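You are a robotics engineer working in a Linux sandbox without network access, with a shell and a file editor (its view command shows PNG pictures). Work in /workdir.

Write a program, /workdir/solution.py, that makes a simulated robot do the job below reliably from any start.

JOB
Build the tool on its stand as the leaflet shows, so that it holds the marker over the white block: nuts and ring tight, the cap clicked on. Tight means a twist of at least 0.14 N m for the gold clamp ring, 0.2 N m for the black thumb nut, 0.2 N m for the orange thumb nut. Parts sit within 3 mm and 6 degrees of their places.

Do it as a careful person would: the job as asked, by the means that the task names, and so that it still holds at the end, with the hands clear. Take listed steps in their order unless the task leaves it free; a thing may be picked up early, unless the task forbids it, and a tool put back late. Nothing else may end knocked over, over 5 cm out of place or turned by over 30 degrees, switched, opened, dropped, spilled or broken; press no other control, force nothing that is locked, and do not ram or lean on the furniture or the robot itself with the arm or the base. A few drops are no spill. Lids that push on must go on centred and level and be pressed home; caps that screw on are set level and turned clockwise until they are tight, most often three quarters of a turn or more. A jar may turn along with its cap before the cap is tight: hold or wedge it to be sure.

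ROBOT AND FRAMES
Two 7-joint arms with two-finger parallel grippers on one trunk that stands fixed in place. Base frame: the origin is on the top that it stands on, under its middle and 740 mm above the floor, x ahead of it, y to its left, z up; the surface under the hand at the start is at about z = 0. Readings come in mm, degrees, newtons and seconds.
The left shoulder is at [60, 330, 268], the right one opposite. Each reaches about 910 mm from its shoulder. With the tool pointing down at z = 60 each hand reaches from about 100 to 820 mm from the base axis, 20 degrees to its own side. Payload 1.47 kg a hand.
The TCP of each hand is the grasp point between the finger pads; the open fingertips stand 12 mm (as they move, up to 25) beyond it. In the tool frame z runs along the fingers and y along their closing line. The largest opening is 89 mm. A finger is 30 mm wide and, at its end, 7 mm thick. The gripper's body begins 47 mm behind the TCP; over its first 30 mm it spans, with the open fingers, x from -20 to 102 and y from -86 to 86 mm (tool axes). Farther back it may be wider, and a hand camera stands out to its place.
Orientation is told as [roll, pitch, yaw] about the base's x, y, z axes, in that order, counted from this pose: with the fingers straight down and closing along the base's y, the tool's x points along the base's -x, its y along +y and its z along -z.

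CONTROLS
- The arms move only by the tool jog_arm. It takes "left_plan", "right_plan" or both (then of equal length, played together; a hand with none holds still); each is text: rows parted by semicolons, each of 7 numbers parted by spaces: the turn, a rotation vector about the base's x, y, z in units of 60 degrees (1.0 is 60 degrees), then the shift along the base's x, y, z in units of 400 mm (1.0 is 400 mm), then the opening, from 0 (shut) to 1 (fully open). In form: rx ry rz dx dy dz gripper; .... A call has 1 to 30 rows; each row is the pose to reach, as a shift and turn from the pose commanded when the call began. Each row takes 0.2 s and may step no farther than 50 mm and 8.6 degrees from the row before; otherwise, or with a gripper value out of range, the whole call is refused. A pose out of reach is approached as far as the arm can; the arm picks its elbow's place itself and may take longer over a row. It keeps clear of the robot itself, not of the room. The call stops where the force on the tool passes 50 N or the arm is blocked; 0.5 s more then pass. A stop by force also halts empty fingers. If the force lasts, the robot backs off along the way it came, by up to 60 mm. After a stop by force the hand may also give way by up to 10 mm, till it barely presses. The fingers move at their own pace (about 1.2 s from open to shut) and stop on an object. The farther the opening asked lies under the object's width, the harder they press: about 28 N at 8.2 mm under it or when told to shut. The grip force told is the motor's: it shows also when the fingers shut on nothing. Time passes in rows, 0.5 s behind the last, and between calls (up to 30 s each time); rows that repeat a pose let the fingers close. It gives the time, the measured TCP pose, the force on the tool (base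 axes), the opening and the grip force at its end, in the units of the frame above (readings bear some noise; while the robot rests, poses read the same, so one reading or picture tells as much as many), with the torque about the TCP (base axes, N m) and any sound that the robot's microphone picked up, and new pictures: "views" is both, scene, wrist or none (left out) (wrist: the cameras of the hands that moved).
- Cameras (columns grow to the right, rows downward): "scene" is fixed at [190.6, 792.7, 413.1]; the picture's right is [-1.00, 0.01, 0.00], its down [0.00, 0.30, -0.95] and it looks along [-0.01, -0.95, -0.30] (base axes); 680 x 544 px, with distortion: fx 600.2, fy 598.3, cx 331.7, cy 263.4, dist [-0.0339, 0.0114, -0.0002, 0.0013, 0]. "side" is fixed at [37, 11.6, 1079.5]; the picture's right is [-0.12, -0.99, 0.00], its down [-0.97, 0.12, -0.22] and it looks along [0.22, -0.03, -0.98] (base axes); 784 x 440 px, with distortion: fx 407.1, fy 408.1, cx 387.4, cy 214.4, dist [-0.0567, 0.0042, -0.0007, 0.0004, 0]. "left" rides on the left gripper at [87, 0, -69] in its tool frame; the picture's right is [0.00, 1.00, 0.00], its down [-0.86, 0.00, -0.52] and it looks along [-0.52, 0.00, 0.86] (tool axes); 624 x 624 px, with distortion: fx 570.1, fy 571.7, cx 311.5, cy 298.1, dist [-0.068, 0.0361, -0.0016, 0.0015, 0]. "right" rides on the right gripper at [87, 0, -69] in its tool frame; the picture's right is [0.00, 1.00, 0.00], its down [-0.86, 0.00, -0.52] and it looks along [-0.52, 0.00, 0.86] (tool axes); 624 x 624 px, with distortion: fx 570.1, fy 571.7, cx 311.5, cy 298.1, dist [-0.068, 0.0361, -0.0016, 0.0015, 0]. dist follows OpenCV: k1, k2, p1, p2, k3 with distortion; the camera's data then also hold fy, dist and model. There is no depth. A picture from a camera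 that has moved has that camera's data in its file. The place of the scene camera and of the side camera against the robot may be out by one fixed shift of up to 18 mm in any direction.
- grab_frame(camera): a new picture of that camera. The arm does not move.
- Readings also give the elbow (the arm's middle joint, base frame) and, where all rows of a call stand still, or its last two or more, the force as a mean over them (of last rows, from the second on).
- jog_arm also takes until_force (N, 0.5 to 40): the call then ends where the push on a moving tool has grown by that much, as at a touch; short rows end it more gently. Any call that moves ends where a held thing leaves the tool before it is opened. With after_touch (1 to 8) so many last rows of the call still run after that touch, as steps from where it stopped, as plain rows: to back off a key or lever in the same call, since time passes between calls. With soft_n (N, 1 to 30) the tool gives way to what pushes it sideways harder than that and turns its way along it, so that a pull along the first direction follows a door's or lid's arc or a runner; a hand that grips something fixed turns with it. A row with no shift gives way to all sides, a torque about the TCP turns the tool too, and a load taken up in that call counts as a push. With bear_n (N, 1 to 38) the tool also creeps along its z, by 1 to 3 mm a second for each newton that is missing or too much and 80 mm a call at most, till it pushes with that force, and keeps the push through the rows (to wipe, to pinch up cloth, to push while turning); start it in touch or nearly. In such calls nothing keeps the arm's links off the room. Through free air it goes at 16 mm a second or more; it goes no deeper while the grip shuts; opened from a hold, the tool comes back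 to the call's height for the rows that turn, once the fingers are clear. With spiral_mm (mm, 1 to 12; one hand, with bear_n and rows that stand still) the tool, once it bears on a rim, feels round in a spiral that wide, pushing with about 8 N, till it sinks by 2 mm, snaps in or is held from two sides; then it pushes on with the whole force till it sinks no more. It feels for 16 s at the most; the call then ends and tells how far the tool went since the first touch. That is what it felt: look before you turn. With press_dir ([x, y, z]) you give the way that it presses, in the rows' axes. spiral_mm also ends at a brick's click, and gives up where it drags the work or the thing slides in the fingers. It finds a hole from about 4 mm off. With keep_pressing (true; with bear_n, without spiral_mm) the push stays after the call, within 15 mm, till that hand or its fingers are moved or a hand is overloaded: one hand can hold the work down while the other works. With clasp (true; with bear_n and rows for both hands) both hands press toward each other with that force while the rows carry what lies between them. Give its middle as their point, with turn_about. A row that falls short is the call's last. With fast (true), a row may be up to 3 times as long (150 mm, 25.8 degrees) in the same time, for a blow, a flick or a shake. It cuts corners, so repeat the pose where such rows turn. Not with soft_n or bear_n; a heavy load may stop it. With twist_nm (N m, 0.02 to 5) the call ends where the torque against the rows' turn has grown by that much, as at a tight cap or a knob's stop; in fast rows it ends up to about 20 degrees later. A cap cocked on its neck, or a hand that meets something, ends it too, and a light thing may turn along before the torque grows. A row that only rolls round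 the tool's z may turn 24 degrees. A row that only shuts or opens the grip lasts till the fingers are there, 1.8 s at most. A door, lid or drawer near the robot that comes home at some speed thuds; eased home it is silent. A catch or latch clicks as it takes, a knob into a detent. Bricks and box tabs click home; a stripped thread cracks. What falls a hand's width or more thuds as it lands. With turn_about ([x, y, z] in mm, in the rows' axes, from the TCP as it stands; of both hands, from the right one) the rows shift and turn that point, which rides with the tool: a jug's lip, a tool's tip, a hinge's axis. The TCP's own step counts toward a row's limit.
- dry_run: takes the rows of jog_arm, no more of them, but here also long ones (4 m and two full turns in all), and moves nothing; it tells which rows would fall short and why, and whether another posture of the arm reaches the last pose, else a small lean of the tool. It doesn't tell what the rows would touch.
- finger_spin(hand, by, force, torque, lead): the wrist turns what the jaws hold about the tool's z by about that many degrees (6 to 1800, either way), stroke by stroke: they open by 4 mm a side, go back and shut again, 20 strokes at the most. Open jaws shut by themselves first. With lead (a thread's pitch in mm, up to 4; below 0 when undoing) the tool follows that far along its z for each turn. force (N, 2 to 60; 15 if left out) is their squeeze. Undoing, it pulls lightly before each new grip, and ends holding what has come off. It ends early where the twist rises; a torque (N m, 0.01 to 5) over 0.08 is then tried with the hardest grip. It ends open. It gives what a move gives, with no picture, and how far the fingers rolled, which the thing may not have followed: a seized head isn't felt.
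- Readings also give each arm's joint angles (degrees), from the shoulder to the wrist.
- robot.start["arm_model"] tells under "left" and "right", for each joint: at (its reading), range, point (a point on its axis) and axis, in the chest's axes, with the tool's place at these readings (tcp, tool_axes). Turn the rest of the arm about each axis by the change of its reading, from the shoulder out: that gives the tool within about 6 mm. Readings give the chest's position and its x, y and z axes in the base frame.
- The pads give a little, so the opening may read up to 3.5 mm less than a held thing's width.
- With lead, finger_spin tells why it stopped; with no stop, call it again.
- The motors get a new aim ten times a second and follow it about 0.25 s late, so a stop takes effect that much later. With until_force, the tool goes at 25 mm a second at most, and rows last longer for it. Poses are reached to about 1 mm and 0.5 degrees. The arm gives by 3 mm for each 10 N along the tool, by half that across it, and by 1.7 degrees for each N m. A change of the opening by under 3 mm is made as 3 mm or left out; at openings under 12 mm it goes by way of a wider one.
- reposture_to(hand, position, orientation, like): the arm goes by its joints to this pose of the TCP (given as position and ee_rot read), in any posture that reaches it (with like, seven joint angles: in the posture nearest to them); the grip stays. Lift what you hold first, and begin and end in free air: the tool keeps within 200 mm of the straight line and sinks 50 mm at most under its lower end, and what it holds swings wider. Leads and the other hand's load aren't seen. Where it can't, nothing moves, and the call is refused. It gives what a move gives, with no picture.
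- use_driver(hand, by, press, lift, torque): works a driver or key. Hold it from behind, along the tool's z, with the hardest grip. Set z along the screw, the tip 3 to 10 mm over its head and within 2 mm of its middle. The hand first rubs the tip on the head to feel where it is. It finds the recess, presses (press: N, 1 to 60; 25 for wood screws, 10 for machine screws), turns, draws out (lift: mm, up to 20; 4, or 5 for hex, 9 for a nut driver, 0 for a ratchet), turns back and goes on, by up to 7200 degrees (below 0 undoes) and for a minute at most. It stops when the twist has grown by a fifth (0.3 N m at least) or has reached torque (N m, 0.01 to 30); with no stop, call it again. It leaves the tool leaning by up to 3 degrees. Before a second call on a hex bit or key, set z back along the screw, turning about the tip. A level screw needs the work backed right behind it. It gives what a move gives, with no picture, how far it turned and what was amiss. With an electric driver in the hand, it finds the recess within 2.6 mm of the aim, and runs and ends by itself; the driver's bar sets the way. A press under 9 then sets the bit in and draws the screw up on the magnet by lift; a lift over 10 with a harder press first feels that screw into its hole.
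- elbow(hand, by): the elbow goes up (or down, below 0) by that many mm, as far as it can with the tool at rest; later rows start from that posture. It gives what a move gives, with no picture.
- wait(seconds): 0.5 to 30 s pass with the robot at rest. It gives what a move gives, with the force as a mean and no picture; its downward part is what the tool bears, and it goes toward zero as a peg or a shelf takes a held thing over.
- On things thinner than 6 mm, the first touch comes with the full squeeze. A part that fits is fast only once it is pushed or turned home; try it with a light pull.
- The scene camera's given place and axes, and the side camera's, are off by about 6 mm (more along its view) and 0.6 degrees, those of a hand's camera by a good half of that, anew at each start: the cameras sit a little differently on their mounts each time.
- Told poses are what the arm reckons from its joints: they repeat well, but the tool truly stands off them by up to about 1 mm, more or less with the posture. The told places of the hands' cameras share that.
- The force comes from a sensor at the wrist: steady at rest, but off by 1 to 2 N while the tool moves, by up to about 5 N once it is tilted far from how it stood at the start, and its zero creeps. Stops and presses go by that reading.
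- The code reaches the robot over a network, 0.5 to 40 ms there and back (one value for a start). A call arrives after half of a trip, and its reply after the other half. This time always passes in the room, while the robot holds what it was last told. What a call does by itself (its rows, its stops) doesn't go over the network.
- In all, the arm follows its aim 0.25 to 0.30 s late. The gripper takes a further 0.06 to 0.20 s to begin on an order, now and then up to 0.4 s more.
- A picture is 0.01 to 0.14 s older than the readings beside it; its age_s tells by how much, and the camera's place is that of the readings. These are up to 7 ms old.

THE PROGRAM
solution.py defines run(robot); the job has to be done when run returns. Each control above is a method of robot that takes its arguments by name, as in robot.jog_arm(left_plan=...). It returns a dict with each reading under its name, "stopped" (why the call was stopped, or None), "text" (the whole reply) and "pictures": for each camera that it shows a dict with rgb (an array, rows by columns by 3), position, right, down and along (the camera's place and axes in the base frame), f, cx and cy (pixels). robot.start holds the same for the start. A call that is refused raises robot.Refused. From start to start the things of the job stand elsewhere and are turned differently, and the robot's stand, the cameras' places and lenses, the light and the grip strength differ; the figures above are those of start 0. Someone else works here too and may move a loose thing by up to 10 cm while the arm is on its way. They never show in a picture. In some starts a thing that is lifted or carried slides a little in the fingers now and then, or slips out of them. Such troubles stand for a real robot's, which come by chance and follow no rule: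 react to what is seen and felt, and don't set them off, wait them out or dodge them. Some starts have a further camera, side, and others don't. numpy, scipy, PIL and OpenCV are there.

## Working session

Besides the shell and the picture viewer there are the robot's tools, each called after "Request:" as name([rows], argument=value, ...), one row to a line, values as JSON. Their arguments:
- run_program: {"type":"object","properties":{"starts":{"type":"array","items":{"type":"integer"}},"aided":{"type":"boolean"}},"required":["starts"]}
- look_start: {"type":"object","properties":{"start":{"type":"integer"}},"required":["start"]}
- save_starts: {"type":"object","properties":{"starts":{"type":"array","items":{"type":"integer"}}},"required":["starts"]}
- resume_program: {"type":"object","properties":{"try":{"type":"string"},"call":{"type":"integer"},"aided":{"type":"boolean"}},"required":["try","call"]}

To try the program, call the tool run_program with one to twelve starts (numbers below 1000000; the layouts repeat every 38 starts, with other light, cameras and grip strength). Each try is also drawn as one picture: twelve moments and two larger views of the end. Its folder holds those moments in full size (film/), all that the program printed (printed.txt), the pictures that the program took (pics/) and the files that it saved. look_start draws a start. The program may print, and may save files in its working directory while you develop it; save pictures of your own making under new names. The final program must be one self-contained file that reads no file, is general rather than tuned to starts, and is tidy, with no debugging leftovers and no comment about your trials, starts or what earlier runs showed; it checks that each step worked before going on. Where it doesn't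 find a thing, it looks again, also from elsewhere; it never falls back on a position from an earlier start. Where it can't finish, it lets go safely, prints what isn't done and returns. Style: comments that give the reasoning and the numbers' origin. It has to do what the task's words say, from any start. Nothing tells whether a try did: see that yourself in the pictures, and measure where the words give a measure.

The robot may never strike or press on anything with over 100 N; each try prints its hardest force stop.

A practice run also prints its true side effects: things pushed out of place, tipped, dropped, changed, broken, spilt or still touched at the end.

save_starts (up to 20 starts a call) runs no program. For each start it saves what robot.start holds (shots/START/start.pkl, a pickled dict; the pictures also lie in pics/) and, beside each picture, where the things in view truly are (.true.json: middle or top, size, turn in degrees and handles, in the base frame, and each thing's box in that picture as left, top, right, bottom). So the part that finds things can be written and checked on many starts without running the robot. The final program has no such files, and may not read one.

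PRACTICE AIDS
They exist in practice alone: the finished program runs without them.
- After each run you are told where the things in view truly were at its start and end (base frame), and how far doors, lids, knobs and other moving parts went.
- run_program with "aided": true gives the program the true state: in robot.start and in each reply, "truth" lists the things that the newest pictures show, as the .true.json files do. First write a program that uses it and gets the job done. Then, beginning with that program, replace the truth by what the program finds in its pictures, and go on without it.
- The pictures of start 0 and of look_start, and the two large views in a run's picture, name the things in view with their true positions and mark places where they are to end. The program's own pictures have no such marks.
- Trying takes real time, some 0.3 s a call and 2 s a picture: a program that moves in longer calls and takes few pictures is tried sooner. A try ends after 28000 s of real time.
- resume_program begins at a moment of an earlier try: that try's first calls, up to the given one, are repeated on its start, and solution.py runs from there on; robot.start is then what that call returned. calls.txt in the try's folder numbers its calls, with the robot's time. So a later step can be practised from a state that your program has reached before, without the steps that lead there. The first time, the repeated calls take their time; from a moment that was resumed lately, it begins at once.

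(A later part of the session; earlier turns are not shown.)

```bash
cd /workdir; cat src/g_plan.py
```

```text
# ---------------------------------------------------------------- choosing grips

# The plain ways to hold a standing part: where along it, the fingertips' height over its
# base, the hand's yaws in its frame, its width between the pads, and a cost.
Grip = collections.namedtuple("Grip", "x tips yaws width cost", defaults=[0.0])
ACROSS, SQUARE, ANY = (0, 180), (0, 90, 180, 270), tuple(range(0, 360, 15))
GRIPS = {"mount": [Grip(0, 2.5, ANY, 55.6)],
         "block": [Grip(x, 12, ACROSS, 54, abs(x) / 50) for x in (0, -14, 14)],
         "post": [Grip(0, 48, SQUARE, 24.9)],
         "body": [Grip(18, 22, (0,), 17.7)],            # the strut, over the middle of its mass
         "black nut": [Grip(0, 7, (0,), 25.8)],
         "orange nut": [Grip(0, 6, (0,), 25.8)],
         "ring": [Grip(0, 2.5, (0,), 27.5)],
         # high, so that the palm stays over the rods and the stud; the second way hides the work from the camera
         "carriage": [Grip(-21, 18, (0,), 47.7), Grip(-21, 18, (180,), 47.7, 1.5)],
         "plate": [Grip(0, 3, ACROSS, 48), Grip(0, 3, (90, 270), 44)],
         "rod": [Grip(x, 70, (0,), 6) for x in (-7, 7)],            # off the pads' middle, to clear the column
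         "spring": [Grip(x, 18, (0,), 10.4) for x in (-6, 6)],
         "marker": [Grip(0, 72, (0,), 12.2)],
         "cap": [Grip(0, 24, ACROSS, 15.4)]}            # beside its clip
# More ways, which only do for moving a part out of a tight spot.
SPARE_GRIPS = {"block": [Grip(0, 22, (90, 270), 78.8, 2)],                  # by its sloping ends
               "carriage": [Grip(0, 10, (90, 270), 72.8, 1)],
               "body": [Grip(18, 22, (180,), 17.7), Grip(COLUMN_STUD, 73, (90, 270), 13.7, 2)],
               **{kind: [GRIPS[kind][0]._replace(x=x, cost=1) for x in (-8, 8)] for kind in DISCS}}
# A part that has fallen over is pinched at a slant, somewhere on this stretch of its axis.
WAISTS = {"post": (0, 75), "rod": (3, 92), "spring": (0, 34), "marker": (15, 121), "cap": (0, 47),
          "black nut": (5, 14.3), "orange nut": (5, 14.3), "ring": (0.5, 14.5)}

APPROACH = 115.0    # from this far back the camera has the part near the middle of its picture
RELEASE = 8.0       # the fingers let go by 4 mm a side
VIEW_GAP = 40.0     # with this much air under it, a held part doesn't hide its place from the camera
EASY = 5.5          # a plan that costs more has a joint near its end or a finger close to something
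RELAY = 4.0         # the cost of putting a part down and taking it up anew

# A way to take a part. start is the part's pose, hold its pose in the tool frame, and pitch the tool's
# slant against its axis (above 0 the camera rises). With grazing, the fingertips go down to the floor.
Pick = collections.namedtuple("Pick", "cost start hold width pitch grazing hand opening", defaults=(False, None, None))


def hold_of(grip, yaw, pitch=0.0):
    """The part's pose in the tool frame. A leaning pad keeps its low corner at the fingertips' height, near the part's middle."""
    tips = tool_pose((grip.x, 0, grip.tips + 15.5 * abs(np.sin(np.radians(pitch)))), yaw, pitch)
    return inverse(tips @ pose(x=6 * np.sign(pitch), z=-fingertip(grip.width)))


def floor_under(shape, T):
    return max(carry(T, shape.skin)[:, 2].min(), 0)


def plain_grips(kind, start, grips, pitches):
    """Groups of picks; those of a group differ only in the side from which a round part is taken."""
    for grip, pitch in itertools.product(grips, pitches):
        for yaw in grip.yaws:
            yield [Pick(grip.cost + abs(pitch) / 10 + (kind == "cap" and spin != 0), start @ pose(yaw=spin),
                        hold_of(grip, yaw, pitch), grip.width, pitch) for spin in (ANY if kind in ROUND else (0,))]


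def pinches(kind, start, pitches):
    """Groups of picks across a fallen part's axis, with the tool at most 62 degrees off the upright.

    The pads reach 12 mm past the axis, or 5, or down to 1 mm over the floor; a post's flat faces
    also give a hold short of the axis. The longer the stretch between the pads (the bite),
    the less the part can swivel.
    """
    width, (low, high), floor = GRIPS[kind][0].width, WAISTS[kind], floor_under(SHAPES[kind], start)
    pads, tip, axis = hand_boxes(width)[:2], fingertip(width), np.outer(np.arange(low, high, 0.5), (0, 0, 1))
    depths, flat = ((12, 5, -3), 9) if kind == "post" else ((12, 5), 0)
    ends = [start, start @ pose(z=low + high, pitch=180)] if kind in EITHER_END else [start]
    starts = [end @ pose(yaw=spin) for end in ends for spin in range(0, 360, 90 if kind == "post" else 30)]
    overhang = 8 / (high - low)     # where only an end is free, the pads' sides take its last 7 mm
    for pitch, share in itertools.product(pitches, (0.5,) if kind in DISCS else (-overhang, 0.2, 0.5, 0.8, 1 + overhang)):
        slant, group = tool_pose((0, 0, low + share * (high - low)), 0, pitch), []
        for at in starts:
            _, askew, upward = (at @ slant)[2, :3]
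            for deepest in depths if upward < -0.47 and abs(askew) < 0.6 else ():
                options = []
                for x in (0, -5, 5, -10, 10):
                    T = at @ slant @ pose(x=x, z=-tip)
                    room = (lowest(pads, T) - floor - 1) / -upward
                    hold = inverse(backed(T, -min(room, deepest))) @ at
                    across, _, along = carry(hold, axis).T
                    bite = ((np.abs(across) < 14.5) & (along < tip + flat - 1) & (along > tip - 40)).sum() / 2
                    cost = (4 * (1 + upward) + 2 * abs(askew) + (20 - min(bite, 20)) / 10 + abs(share - 0.5)
                            + abs(x) / 50 + (12 - deepest) / 7)
                    options += [Pick(cost, at, hold, width, pitch, room < deepest)] * bool(bite >= 4.5)
                group += options[:1] + sorted(options[1:], key=lambda pick: pick.cost)[:1]
        yield group


def crowding(gap):
    """The cost of passing this close to something; 3 mm is what the errors of sight and arm may take."""
    return np.inf if gap < 1.5 else 4 * (1 - min(gap, 20) / 20) ** 2 + 6 * (gap < 3)


def room_cost(around, shape, start, hold, opening):
    """The cost of the tight places when the tool comes in along its z to a part, and leaves with it."""
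    T, boxes = start @ inverse(hold), hand_boxes(opening)
    if (lowest(boxes[:2], T) < around.floor + 0.5 or lowest(boxes[4:], T) < around.floor + 4
            or box_gap(swept(boxes, APPROACH), inverse(hold), shape.skin) < 2):
        return np.inf
    gap = around.gap(swept(boxes, APPROACH), T)
    # A part that stands free and leaves at a slant must also clear its neighbours on the way up.
    for distance in (80, 50, 25)[:3 if gap >= 1.5 and T[2, 2] > -0.99 and around.gap(shape.bounds, start) > 5 else 1]:
        gap = min(gap, around.gap(shape.bounds, backed(T, distance) @ hold))
    return crowding(gap)


def way_in(around, T, opening):
    """The cost and the posture for coming in to a tool pose along its z."""
    return around.posture([backed(T, APPROACH), T], opening)


def picks(hand, thing, start, seating):
    """The best pick of each group that this hand can make, cheapest first.

    For seating the part at once, a screw must be held along its axis, and the camera must stay high enough
    to see the place. What stands in the rack has to be drawn out along its axis.
    """
    kind = thing.kind
    if tilt_of(start) < 25 and (seating or start is thing.pose and thing.base):
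        groups = plain_grips(kind, start, GRIPS[kind], [0])
    elif tilt_of(start) < 25:
        groups = plain_grips(kind, start, GRIPS[kind] + SPARE_GRIPS.get(kind, []), range(-45, 46, 15))
    elif kind in WAISTS and not (seating and kind in DISCS):
        groups = pinches(kind, start, range(-15, 91, 15) if seating else range(-165, 181, 15))
    else:
        return []
    around = Surroundings(hand, [thing], later=True, floor=floor_under(thing.shape, start))
    found, strains = [], {}
    for group in groups:
        best = Pick(np.inf, None, None, None, None)
        for pick, (spare, penalty) in itertools.product(sorted(group, key=lambda pick: pick.cost), ((16, 0), (9, 1), (5, 3))):
            T = pick.start @ inverse(pick.hold)
            way, cost = T[:3, :3].round(3).tobytes(), pick.cost + penalty + hand.distrust(T)
            if cost + strains.get(way, 0) < best.cost and pick.width + spare < FULL_OPENING:
                cost += room_cost(around, thing.shape, pick.start, pick.hold, pick.width + spare)
                if cost < best.cost and way not in strains:
                    strains[way] = way_in(around, T, pick.width + spare)[0]
                if cost + strains.get(way, 0) < best.cost:
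                    best = pick._replace(cost=cost + strains[way], hand=hand, opening=pick.width + spare)
        found += [best] * bool(best.hand)
    return sorted(found, key=lambda pick: pick.cost)


def best_seat(around, step, hold, opening):
    """The cheapest of the step's yaws for a part held like this, as (cost, yaw, posture above the place)."""
    options, boxes = [(np.inf, None, None)], hand_boxes(opening)
    for yaw in step.yaws:
        seat = step.seat(yaw)
        T = shifted(seat, z=step.fall) @ inverse(hold)
        stops = [T] + [turned(T, swing, seat[:3, 3]) for swing in ((30, -30) if step.torque else ())]
        gap = min(lowest(boxes, T), *(around.gap(boxes, P) for P in stops + [shifted(T, z=step.entry / 2)]))
        # A place is known closely, so less room will do. The leaflet has the cap's clip at yaw 0.
        cost = crowding(gap + 2) / 2 + around.hand.distrust(T) + (step.kind == "cap") * abs(wrap(yaw)) / 90
        if gap > 1 and cost < min(option[0] for option in options):
            strain, joints = around.posture([shifted(T, z=step.entry + VIEW_GAP)] + stops, opening)
            options.append((cost + strain, yaw, joints))
    return min(options, key=lambda option: option[0])


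def free_spots(pick, thing):
    """Poses on the table in which this pick can leave the part.

    Upright is best; a disc rights itself from 15 degrees. Else the part is laid on its side.
    """
    hand, shape, kind = pick.hand, thing.shape, thing.kind
    around = Surroundings(hand, [thing], later=True)
    x0, y0 = hand.cell.stand.pose[:2, 3]
    spots = np.array([(x, y) for x in np.arange(180, x0 + 240, 20) for y in y0 + np.arange(-420, 421, 20)])
    room = cKDTree(around.points[around.points[:, 2] < 220, :2]).query(spots)[0] - min(shape.radius, 50)
    # Best is a spot with room round it, near the stand, and about 420 mm from this shoulder.
    cost = room.clip(max=90) / -25 + norm(spots - (x0, y0)) / 300 + np.abs(norm(spots - hand.arm.shoulder[:2]) - 420) / 150
    chosen = []
    for spot in spots[room > 10][np.argsort(cost[room > 10])]:
        if len(chosen) < 8 and all(norm(spot - other) > 70 for other in chosen):
            chosen.append(spot)
    for tilt in [0] * (kind not in ("rod", "marker")) + [-15, 15] * (kind in DISCS) + [-90, 90] * (kind in WAISTS):
        rest = centred(shape, pose(pitch=tilt), np.zeros(3))
        rest = shifted(rest, z=-carry(rest, shape.skin)[:, 2].min())
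        fall = max(1 - lowest(hand_boxes(pick.opening)[:2], rest @ inverse(pick.hold)), 0)
        if abs(pick.pitch + tilt) > 62 or fall > (13 if kind in DISCS else 6 if tilt else 1):
            continue
        for spot in chosen:
            options = []
            for T in (pose(*spot, 0, yaw) @ rest for yaw in range(0, 360, 30)):
                cost = room_cost(around, shape, shifted(T, z=fall), pick.hold, pick.opening) + crowding(around.gap(shape.bounds, T) - 7)
                options.append((cost + way_in(around, T @ inverse(pick.hold), pick.opening)[0] if cost < EASY else cost, T))
            easiest = sorted(options, key=lambda option: option[0])[:1 if kind in ROUND and not tilt else 3]
            yield from (T for cost, T in easiest if cost < EASY)


def come_to_rest(shape, T):
    """The pose of a part that is let go on the table a little off the upright."""
    return pose(*(carry(T, shape.middle)[:2] - shape.middle[:2]), 0, yaw_of(T)) if 1 < tilt_of(T) < 25 and not shape.middle[:2].any() else T


def plan(cell, step, starts, relays=2):
    """The best way to begin a step with one of the (thing, pose) starts, as (cost, thing, pick, spot).

    With a spot, the part is first moved there: away from its neighbours, to the other hand, or to turn it over.
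    """
    best = np.inf, None, None, None
    for (thing, start), hand in itertools.product(starts, cell.hands):
        around = Surroundings(hand, [thing], later=True)
        for pick in picks(hand, thing, start, seating=True):
            cost = pick.cost + abs(pick.pitch) / 60
            if cost < best[0]:
                cost += best_seat(around, step, pick.hold, pick.width + RELEASE)[0]
                best = min(best, (cost, thing, pick, None), key=lambda option: option[0])
    if best[0] < EASY or not relays:
        return best
    options = sorted(((thing, pick) for (thing, start), hand in itertools.product(starts, cell.hands)
                      for pick in picks(hand, thing, start, seating=False)), key=lambda option: option[1].cost)
    for further in range(relays):
        tried = []
        for thing, pick in options[:24]:
            for spot in free_spots(pick, thing) if pick.cost + RELAY * (further + 1) < best[0] else ():
                rest = come_to_rest(thing.shape, spot)
                if not any(alike(rest, other, 15, 10) for other in tried):
                    tried.append(rest)
                    onward = plan(cell, step, [(thing, rest)], further)[0]
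                    best = min(best, (pick.cost + RELAY + onward, thing, pick, spot), key=lambda option: option[0])
                    # The longer the search has gone on, the less choosy it is.
                    if best[0] < pick.cost + (RELAY + 3) * (further + 1) + len(tried) / 3:
                        return best
    return best
```

```bash
cd /workdir; cat src/h_job.py src/i_run.py
```

```text
# ---------------------------------------------------------------- taking a part and putting it down

SHINY = ("rod", "spring")       # their glints mislead a close fit
CLOSE = (10, 6, 4, 3, 2, 2)     # reaches for a fit from close by
UP = (0.0, 0.0, 1.0)


def measure_hold(hand, view):
    """Follow the load's sliding in the fingers. The model's own errors drop out, as only the change counts.

    One picture hardly tells down from aside, and a part slides the way that it is pulled; so
    down is tried first, and any other way must fit clearly better.
    """
    thing = hand.load
    if hand.seen is not None:
        T, support = max((fit(view, thing.shape, shifted(view.tool @ hand.seen, z=-slide), (0.03, 0.03, 3, 0.03, 0.03, 0.03))
                          for slide in (0, 3, 6)), key=lambda f: f[1])
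        free, free_support = fit(view, thing.shape, T, (1.5, 0.5, 0.1, 0.3, 1, 1), CLOSE, axes=view.tool)
        if max(support, free_support) > 0.35:
            seen = inverse(view.tool) @ (free if free_support > support + 0.05 else T)
            hand.hold, hand.seen = seen @ inverse(hand.seen) @ hand.hold, seen
    thing.pose = view.tool @ hand.hold


def come_in(pick, thing):
    """Bring the open fingers round a part. It is measured from afar, and again with the fingertips just over it."""
    hand, cell = pick.hand, pick.hand.cell
    T = pick.start @ inverse(pick.hold)
    joints = way_in(Surroundings(hand, [thing], later=True), T, pick.opening)[1]
    hand.travel(backed(T, APPROACH), joints, opening=pick.opening)
    hand.enter(-T[:3, 2])
    just_over = fingertip(pick.opening) - carry(pick.hold, thing.shape.skin)[:, 2].min() + 6
    for least in (0.5, 0.3)[:1 if thing.base else 2]:
        relocate(cell, hand.look(), thing, least)
        if not alike(thing.pose, pick.start, 10, 10):
            raise Trouble(f"the {thing.kind} has moved")
        T = thing.pose @ inverse(pick.hold)
        hand.move(backed(T, just_over))
    if hand.feel([shifted(T, z=3 * pick.grazing)], 8):
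        raise Trouble(f"the fingers met something on the way to the {thing.kind}")
    if pick.grazing:
        # The floor is felt, as a millimetre matters here. The fingertips come forward as they shut.
        touched = hand.feel([shifted(T, z=-4)], 3, step=0.7)
        hand.move(shifted(hand.aim, z=0.7 + max(fingertip(pick.width) - fingertip(pick.opening), 0)) if touched else T)
        thing.pose = shifted(thing.pose, z=hand.pose[2, 3] - T[2, 3])


def take(pick, thing):
    hand = pick.hand
    hand.cell.make_way(hand)
    hand.pick, thing.pose = pick, pick.start
    come_in(pick, thing)
    hand.set_fingers(0)
    if not -4.5 < hand.width - pick.width < 3:
        thing.lost = True
        raise Trouble(f"the fingers closed to {hand.width:.0f} mm on the {thing.kind}")
    # The pads have centred the part and turned it square, and it still rests where it did.
    hand.pick = pick._replace(start=thing.pose)
    hand.load, hand.held, hand.hold, hand.seen = thing, hand.width, inverse(hand.pose) @ thing.pose, None
    hand.hold[1, 3] = pick.hold[1, 3]
    if thing.kind not in SHINY:
        view, others = hand.look(), hand.cell.solids(without=[thing])
        lean = 0.01 if abs(wrap(tilt_of(thing.pose), 90)) < 1 else 2
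        T, support = fit(view, thing.shape, view.tool @ hand.hold, (1, 1, 0.01, lean, lean, 1), CLOSE, others)
        hand.hold = inverse(view.tool) @ T if support > 0.4 else hand.hold
        T, support = fit(view, thing.shape, view.tool @ hand.hold, (1.5, 0.5, 0.1, 0.3, 1, 1), others=others, axes=view.tool)
        hand.seen = inverse(view.tool) @ T if support > 0.4 else None
    hand.leave()


def let_go(hand, opening, farther=0.0):
    hand.load = None
    hand.set_fingers(opening)
    hand.leave(farther)


def set_down(hand, spot):
    """Leave the load at a pose, on the table or where it was taken; a touch tells when it is down."""
    thing = hand.load
    T = shifted(spot @ inverse(hand.hold), z=max(1 - lowest(hand_boxes(hand.width)[:2], spot @ inverse(hand.hold)), 0))
    hand.travel(backed(T, APPROACH), way_in(Surroundings(hand, later=True), T, hand.pick.opening)[1])
    hand.enter(-T[:3, 2])
    before = hand.hold
    measure_hold(hand, hand.look())
    T = T @ before @ inverse(hand.hold)
    over = shifted(T, z=6)
    hand.move(backed(over, 40))
    if not hand.feel([over], 6):
        hand.feel([shifted(T, z=-5)], 3, step=1)
    thing.pose = come_to_rest(thing.shape, shifted(spot, *(hand.pose @ hand.hold - spot)[:2, 3]))
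    thing.lost = (hand.pose @ hand.hold)[2, 3] > spot[2, 3] + 7       # it will fall, and may tumble
    let_go(hand, hand.pick.opening)


def fetch(cell, step):
    """Get a part for the step into a hand that can seat it. Returns that hand."""
    for _ in range(4):
        _, thing, pick, spot = plan(cell, step, [(t, t.pose) for t in cell.all_of(step.kind) if not t.placed])
        if pick is None:
            break
        pick.hand.failures.append(pick.start @ inverse(pick.hold))      # in case this comes to nothing
        take(pick, thing)
        if spot is None:
            return pick.hand
        thing.base = None
        set_down(pick.hand, spot)
        if thing.lost:
            find(cell, thing)
    raise Trouble(f"no way to take the {step.kind}")


# ---------------------------------------------------------------- working at the stand

def measure_work(cell, view, part):
    """Measure the stand with all that is on it, which takes out the arm's own error in this posture.

    Heights are better known than seen. The part that matters next has some play of its own, so it
    is then measured by itself; a start to one side, where a twist may have dragged it, must fit clearly better.
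    """
    stand, work = cell.stand, [t for t in cell.known() if t.placed]
    cell.move(stand, fit(view, stand.shape, stand.pose, (1.5, 1.5, 0.01, 0.01, 0.01, 0.3), (8, 5, 3, 2),
                         cell.solids(without=[stand] + work), riders=[(t.shape, t.pose) for t in work if t.kind != "spring"])[0])
    if part is not stand:
        free = 0.5, 0.5, 0.01, 0.05, 0.05, 0.01 if part.kind in ROUND else 0.5
        fits = [fit(view, part.shape, shifted(part.pose, *aside * stand.pose[:3, 1]), free, (8, 5, 3, 2), cell.solids(without=[part]))
                for aside in (0, -1.5, 1.5)]
        cell.move(part, fits[np.argmax([support for _, support in fits] + np.array([0.1, 0, 0]))][0])


def go_over(hands, step, holds, opening):
    """Bring the best of the hands over the step's place, and look. Returns the hand, its hold, the yaw and the view."""
    options = [(*best_seat(Surroundings(hand, [step.thing], later=True), step, hold, opening), hand, hold)
               for hand in hands for hold in holds]
    # A hand that is parked has a long way to come.
    _, yaw, joints, hand, hold = min(options, key=lambda o: o[0] + norm(o[3].pose[:2, 3] - step.seat(0)[:2, 3]) / 250)
    if yaw is None:
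        raise Trouble(f"no room for a hand at the place of the {step.kind}")
    T = shifted(step.seat(yaw), z=step.fall) @ inverse(hold)
    step.tried = hand, T
    hand.cell.make_way(hand)
    hand.travel(shifted(T, z=step.entry + VIEW_GAP), joints, opening=None if hand.load else opening)
    hand.enter(UP)
    return hand, hold, yaw, hand.look()


def height_over(hand, seat):
    return (inverse(seat) @ hand.pose @ hand.hold)[2, 3]


# A hole's chamfer draws a part in from about 1.3 mm off; these shifts leave no gap out to 4 mm.
ASIDE = np.r_[[(0, 0, 0)], hoop(1.6, 0, 6), hoop(3.1, 0, 12)]


def lower(hand, step, seat, height):
    """Slide the load down its guide from a height until it rests.

    Where it catches on a rim, it is lifted and tried again a little aside. At a narrows, the hand
    feels round for the way in. Where it sticks in between, the guide draws the hand into line.
    """
    def at(height):
        return shifted(seat, *ASIDE[catches]) @ pose(z=height) @ inverse(hand.hold)

    def near(marks, height):
        return any(abs(height - mark) <= 4.5 for mark in marks)

    rest, catches, jams = step.rest + step.fall, 0, 0
    # A rod or spring may have slid unseen in the fingers, and a nut has yet to find its thread.
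    low_enough = rest + (7 if step.kind in SHINY else 4.5 if step.torque else 2.5)
    while catches < len(ASIDE) and jams < 5:
        hand.move(at(height + 3), within=np.inf)
        # A stop comes 0.3 s late, so the rows are short wherever a touch is likely.
        heights = np.arange(rest - (0 if step.fall else 4.4), height + 2, 1.25)[::-1]
        hand.feel([at(h) for h in heights if near((*step.rims, *step.narrows, rest), h)], 6, step=40)
        height = height_over(hand, seat)
        if height > low_enough:
            measure_hold(hand, hand.look())
            if near(step.rims, height):
                catches += 1
            elif near(step.narrows, height):
                hand.bear(8, 2, spiral_mm=2.5)
                catches, jams = 0, jams + 1
            else:
                hand.bear(10, 4, soft_n=2)
                seat, catches, jams = shifted(seat, *(hand.pose @ hand.hold - seat)[:2, 3]), 0, jams + 1
            height = height_over(hand, seat)
        if height <= low_enough:
            return
    raise Trouble(f"the {step.kind} does not go in")


def swing(hand, T, thing):
    """Room to roll the hand about an upright tool pose: the turn to the start of a stroke, and the stroke (degrees)."""
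    around, boxes = Surroundings(hand, [thing]), swept(hand_boxes(GRIPS[thing.kind][0].width + RELEASE), 10)
    least, ends = min(around.gap(boxes, T) - 0.5, 4), []
    sense = hand.arm.axes[6] @ hand.arm.home[:3, 2]     # the two arms' last joints count in opposite ways
    for way in (-5, 5):
        turn = 0
        while (abs(turn) < 180 and abs(hand.joints[6] - sense * (turn + way)) < 168
               and around.gap(boxes, turned(T, turn + way, T[:3, 3])) >= least):
            turn += way
        ends.append(turn)
    stroke = min(ends[1] - ends[0], 180)
    if stroke < 20:
        raise Trouble(f"no room to turn the {thing.kind}")
    return np.clip(stroke / 2, ends[0] + stroke, ends[1]), stroke


def rolled_from(hand, T):
    """How far the hand has rolled clockwise from the tool pose T."""
    return (yaw_of(T) - yaw_of(hand.pose) + 90) % 360 - 90


def regrip(hand, T, width):
    """Open, roll back to the tool pose T, and grip again. A row that only rolls may turn by 24 degrees."""
    angle = rolled_from(hand, T)
    rows = [hand.aim] + [T @ pose(yaw=left) for left in np.linspace(angle, 0, int(abs(angle) / 23) + 2)]
    hand.jog([(P, width + RELEASE) for P in rows] + [(T, 0)])


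def start_thread(hand, step, seat, height):
    """Set a nut on its thread and turn it under a light push, until it holds against a pull."""
    begin, stroke = swing(hand, seat @ inverse(hand.hold), hand.load)
    seat, zero = turned(seat, begin, seat[:3, 3]), hand.reading("force")[2]
    for again in range(5):
        lower(hand, step, seat, height)
        if again or height_over(hand, seat) > step.rest + 1.3:
            hand.bear(8, 2, spiral_mm=3)
        hand.roll(stroke, 12, bear_n=5)
        level, height = hand.pose, height_over(hand, seat)
        # A stud holds back at once; the ring's holder rides on the springs and takes the longer lift.
        for lift in (2.5, 6):
            hand.move(shifted(level, z=lift), 2, np.inf)
            if zero - hand.reading("force")[2] > 2:
                hand.move(level)
                step.turned = stroke
                return
        hand.roll(-stroke, 12)
    raise Trouble(f"the {step.kind} does not take its thread")


def install(hand, step):
    """Put the load on its place and let go."""
    opening = hand.pick.width + RELEASE
    _, _, yaw, view = go_over([hand], step, [hand.hold], opening)
    measure_hold(hand, view)
    measure_work(hand.cell, view, step.base.thing)
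    (start_thread if step.torque else lower)(hand, step, step.seat(yaw), step.entry + 7)
    step.note(hand.load, yaw)
    let_go(hand, opening, 20)


def reach(cell, step, holds, opening, part=None):
    """Bring an empty hand over a part that is on its place. Returns the hand and the tool pose for the hold."""
    hand, hold, yaw, view = go_over(cell.hands, step, holds, opening)
    measure_work(cell, view, part or step.base.thing)
    return hand, step.thing.pose @ pose(yaw=yaw) @ inverse(hold)


def enclose(hand, T):
    """Go down to T with open fingers."""
    hand.move(shifted(T, z=25))
    if hand.feel([T], 8):
        raise Trouble("the fingers met something at the stand")


def tighten(cell, step):
    """Run a nut down stroke by stroke; once it is snug, go on by 3 degrees at a time and read the twist at rest.

    The threads advance 1 mm a turn. The twist is taken to 1.6 times what is asked, as a reading may be 0.05 N m off.
    A weak grip slips before that, with a peak of the twist every 30 degrees. Then three readings must
    reach what is asked, and brisk strokes, in which the pads hold a little more, give the margin.
    """
    thing, grip = step.thing, GRIPS[step.kind][0]
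    hand, T = reach(cell, step, [hold_of(grip, 0)], grip.width + RELEASE)
    begin, stroke = swing(hand, T, thing)
    T = turned(T, begin, T[:3, 3])
    enclose(hand, shifted(T, z=max(step.rest - step.turned / 360, 0)))
    zero, twists = hand.reading("torque")[2], []

    def new_grip():
        regrip(hand, shifted(T, z=max(step.rest - step.turned / 360, 0)), grip.width)
        if abs(hand.width - grip.width) > 4:
            step.undo()
            raise Trouble(f"the {step.kind} is not on its thread")

    def reached(share, count=1):
        return sum(twist >= share * step.torque for twist in twists) >= count

    while not reached(1.6) and len(twists) < 40 and step.turned < 360 * (step.rest + 4):
        new_grip()
        if twists:
            while not reached(1.6) and rolled_from(hand, T) < min(stroke, 60) - 3:
                hand.roll(3, 1.5)
                twists.append(hand.reading("torque")[2] - zero)
            twists = twists if max(twists[-10:]) > 0.09 else []
        else:       # fast while it surely has 2 mm left to go
            pace = 24 if step.turned + stroke < 360 * (step.rest - 2) else 8
            twists = [0.1] if hand.roll(stroke, pace, twist_nm=0.1) else []
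        step.turned += rolled_from(hand, T)
    step.turned = 360 * step.rest
    for _ in range(0 if reached(1.6) else 3):
        new_grip()
        hand.roll(min(stroke, 96), 24)
    let_go(hand, grip.width + RELEASE, 20)
    if not (reached(1.6) or reached(1.05, 3)):
        raise Trouble(f"the {step.kind} does not get tight")


def press_home(cell, step):
    """Press on a slender part's top with shut fingers; the height at which it stops tells that it is in.

    The cap is pressed harder and harder until it is heard to snap on.
    """
    top = step.thing.shape.edges[:, 2].max()
    hand, T = reach(cell, step, [inverse(tool_pose((0, 0, top + fingertip(0)), 0))], 0)
    if not hand.feel([shifted(T, z=12)], 5, step=5):
        hand.feel([shifted(T, z=-6)], 4, step=1)
    for force in step.presses if -5 < hand.pose[2, 3] - T[2, 3] < 15 else ():
        if not any("snap" in sound for sound in cell.sounds[step.begun:]):
            hand.bear(force, 8)
    height = hand.pose[2, 3] - T[2, 3]
    hand.leave()
    if abs(height) > 3:
        step.undo()
        raise Trouble(f"the top of the {step.kind} is {height:.0f} mm off")
    if step.kind == "cap" and not any("snap" in sound for sound in cell.sounds[step.begun:]):
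        raise Trouble("the cap has not clicked")


def sits(cell, step, view, height=0.0):
    """Whether a picture shows the part on its place, or so much higher."""
    measure_work(cell, view, step.base.thing)
    shape, T = step.thing.shape, shifted(step.thing.pose, z=height)
    if step.kind == "spring":
        return polish([Clues(view, [], "spring", T[:3, 3])], shape, T, STANDING, (1, 0.7))[0] > 0.15
    seen, support = fit(view, shape, T, (0.5, 0.5, 3, 2, 2, 2), CLOSE, cell.solids(without=[step.thing]))
    return support > 0.45 and norm(carry(seen, shape.middle) - carry(T, shape.middle)) < 3


def check(cell, step):
    """Look at the part from where the hand is; if that leaves a doubt, from three more sides."""
    hand = step.tried[0]
    if not (sits(cell, step, hand.look()) or any(sits(cell, step, view) for view in look_round([hand], step.thing.middle))):
        step.undo()
        raise Trouble(f"the {step.kind} does not show on its place")


def stayed(cell, step, thing):
    """Whether a part that was lost over its place has ended up on it."""
    if step.thing or thing.kind != step.kind or norm(thing.pose[:2, 3] - step.seat(0)[:2, 3]) > 10:
        return False
    step.note(thing, min(step.yaws, key=lambda yaw: norm(turn_between(step.seat(yaw), thing.pose))))
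    views = look_round(cell.hands, thing.middle)
    if max(sum(sits(cell, step, view, height) for view in views) for height in {0, step.rest}) <= len(views) / 2:
        step.undo()
    return thing.placed


def true_up(cell, step):
    """Tightening the first nut drags the body round within the play of its holes, which would take the marker
    aside by up to 3 mm. While one nut alone holds the body, it can still be swung back by its column."""
    body, width = step.thing, 24
    for _ in range(4):
        hand, T = reach(cell, step, [inverse(tool_pose((COLUMN_STUD, 0, 94), yaw)) for yaw in ACROSS], width + RELEASE, body)
        # The aim is 0.6 mm past the line, as the ring will drag the carriage back by twice that.
        error = 0.6 - carry(inverse(cell.stand.pose) @ body.pose, (CARRIAGE_AT + HOLDER, 0, 0))[1]
        if abs(error) < 0.9:
            break
        enclose(hand, T)
        hand.set_fingers(0)
        # The column is two thirds as far from the nut as the marker is; the arm gives by a millimetre.
        shift = (error * 2 / 3 + np.sign(error)) * cell.stand.pose[:3, 1]
        hand.jog([(P, 0) for P in hand.rows([shifted(hand.aim, *shift)], 1)])
        let_go(hand, width + RELEASE)
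    if hand.way_out:
        hand.leave()


# ---------------------------------------------------------------- the job

class Step:
    """One part's place: a point and some yaws in the frame of the part that an earlier step has put on.

    rims are the heights over the seat at which the part may catch on its way down, and narrows
    those with under 0.7 mm of play. It is let go at the height rest, from where it is screwed
    or pressed home; or it falls the last bit.
    """

    def __init__(self, kind, base, place, yaws, rims, narrows=(), rest=0.0, fall=0.0, torque=0.0, presses=()):
        self.kind, self.base, self.place, self.yaws = kind, base, place, yaws
        self.rims, self.narrows, self.entry = rims, narrows, max([*rims, *narrows])
        self.rest, self.fall, self.torque, self.presses = rest, fall, torque, presses
        self.thing = None       # the part, once it is on
        self.tried = None       # the hand and its pose at the last try
        self.turned = 0.0       # how far a nut has been run down
        self.begun = 0          # how many replies had come before this step
        self.truing = None      # the step whose part is to be trued up after this one

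    def seat(self, yaw):
        return self.base.thing.pose @ pose(*self.place, yaw)

    def note(self, thing, yaw):
        """The part is on its place."""
        thing.pose, thing.base = self.seat(0 if thing.kind in ROUND else yaw), self.base.thing
        thing.placed, thing.lost, self.thing = True, False, thing

    def undo(self):
        """The part is not on its place after all."""
        self.thing.placed, self.thing.lost, self.thing.base = False, True, None
        self.thing, self.turned = None, 0.0


def leaflet(stand):
    """The steps in the leaflet's order. The heights follow from the parts' sizes and the depths of their holes."""
    base = Step("stand", None, None, None, [0])
    base.thing = stand
    body = Step("body", base, (BODY_AT, 0, PLATE_TOP + 75), (0,), [20])
    nuts = [Step("black nut", base, (x, 0, 100.8), ANY, [6.2], rest=6.2, torque=0.2) for x in STUDS]
    nuts[0].truing = body
    carriage = Step("carriage", body, (CARRIAGE_AT, 0, 23.8), (0,), [75])
    marker = Step("marker", carriage, (HOLDER, 0, -29), ANY, [65], [28], presses=[6])
    rod_places = [(ROD_HOLE[0], side * ROD_HOLE[1]) for side in (-1, 1)]
    return [Step("mount", base, (PEG, 0, PLATE_TOP), ACROSS, [6]),
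            Step("block", base, (PEG, 0, PLATE_TOP + 24.3), (0,), [9.5]),
            *(Step("post", base, (x, 0, PLATE_TOP), SQUARE, [STUD_TOP - PLATE_TOP]) for x in STUDS),
            body,
            *nuts,
            *(Step("rod", body, (*place, 4), ANY, [20], presses=[8]) for place in rod_places),
            carriage,
            *(Step("spring", body, (*place, 53.5), ANY, [45], fall=10) for place in rod_places),
            Step("plate", body, (COLUMN_STUD + 11, 0, 88.8), (0,), [19.2, 10]),
            Step("orange nut", body, (COLUMN_STUD, 0, 100.7), ANY, [6.6], rest=6.6, torque=0.2),
            marker,
            Step("ring", carriage, (HOLDER, 0, 30), ANY, [56], [32, 5.5], rest=2.5, torque=0.14),
            Step("cap", marker, (0, 0, 99.5), ANY, [], [22], rest=4, presses=[20, 27, 34])]


def recover(cell):
    """After trouble: get out of any tight place, and put a load back where it was taken."""
    for hand in cell.hands:
        for _ in range(3):
            try:
                if hand.way_out and hand.load:
                    hand.leave()
                elif hand.way_out:
                    let_go(hand, max(hand.opening, hand.width + RELEASE * (hand.opening == 0)))
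                if hand.load:
                    set_down(hand, hand.pick.start)
                break
            except Trouble as why:
                print(why)


def do_step(cell, step):
    """Put a part on and make it fast. A part may slip or be moved at any time, so the step gets ten tries."""
    step.begun = len(cell.sounds)
    for hand in cell.hands:
        hand.failures.clear()
    for _ in range(10):
        for thing in cell.things:
            if thing.lost and not stayed(cell, step, thing):
                find(cell, thing)
        step.tried = None
        try:
            if not step.thing:
                install(fetch(cell, step), step)
            if step.torque:
                tighten(cell, step)
            if step.presses:
                press_home(cell, step)
            elif step.tried:
                check(cell, step)
            if step.truing:
                true_up(cell, step.truing)
            return
        except Trouble as why:
            print(why)
            if step.tried and "slipped" not in str(why):
                step.tried[0].failures.append(step.tried[1])
            recover(cell)
    raise Trouble(f"the {step.kind} could not be put on")


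def run(robot):
    cell, left = Cell(robot), None
    try:
        Survey(cell).run()
        left = leaflet(cell.stand)
        while left:
            do_step(cell, left[0])
            left.pop(0)
        print("The tool is built.")
    except Trouble as why:
        print(f"Giving up, as {why}. Not done:", ", ".join(step.kind for step in left) if left else "all")
    for hand in cell.hands:
        try:
            cell.make_way(hand)
        except Trouble as why:
            print(why)
```

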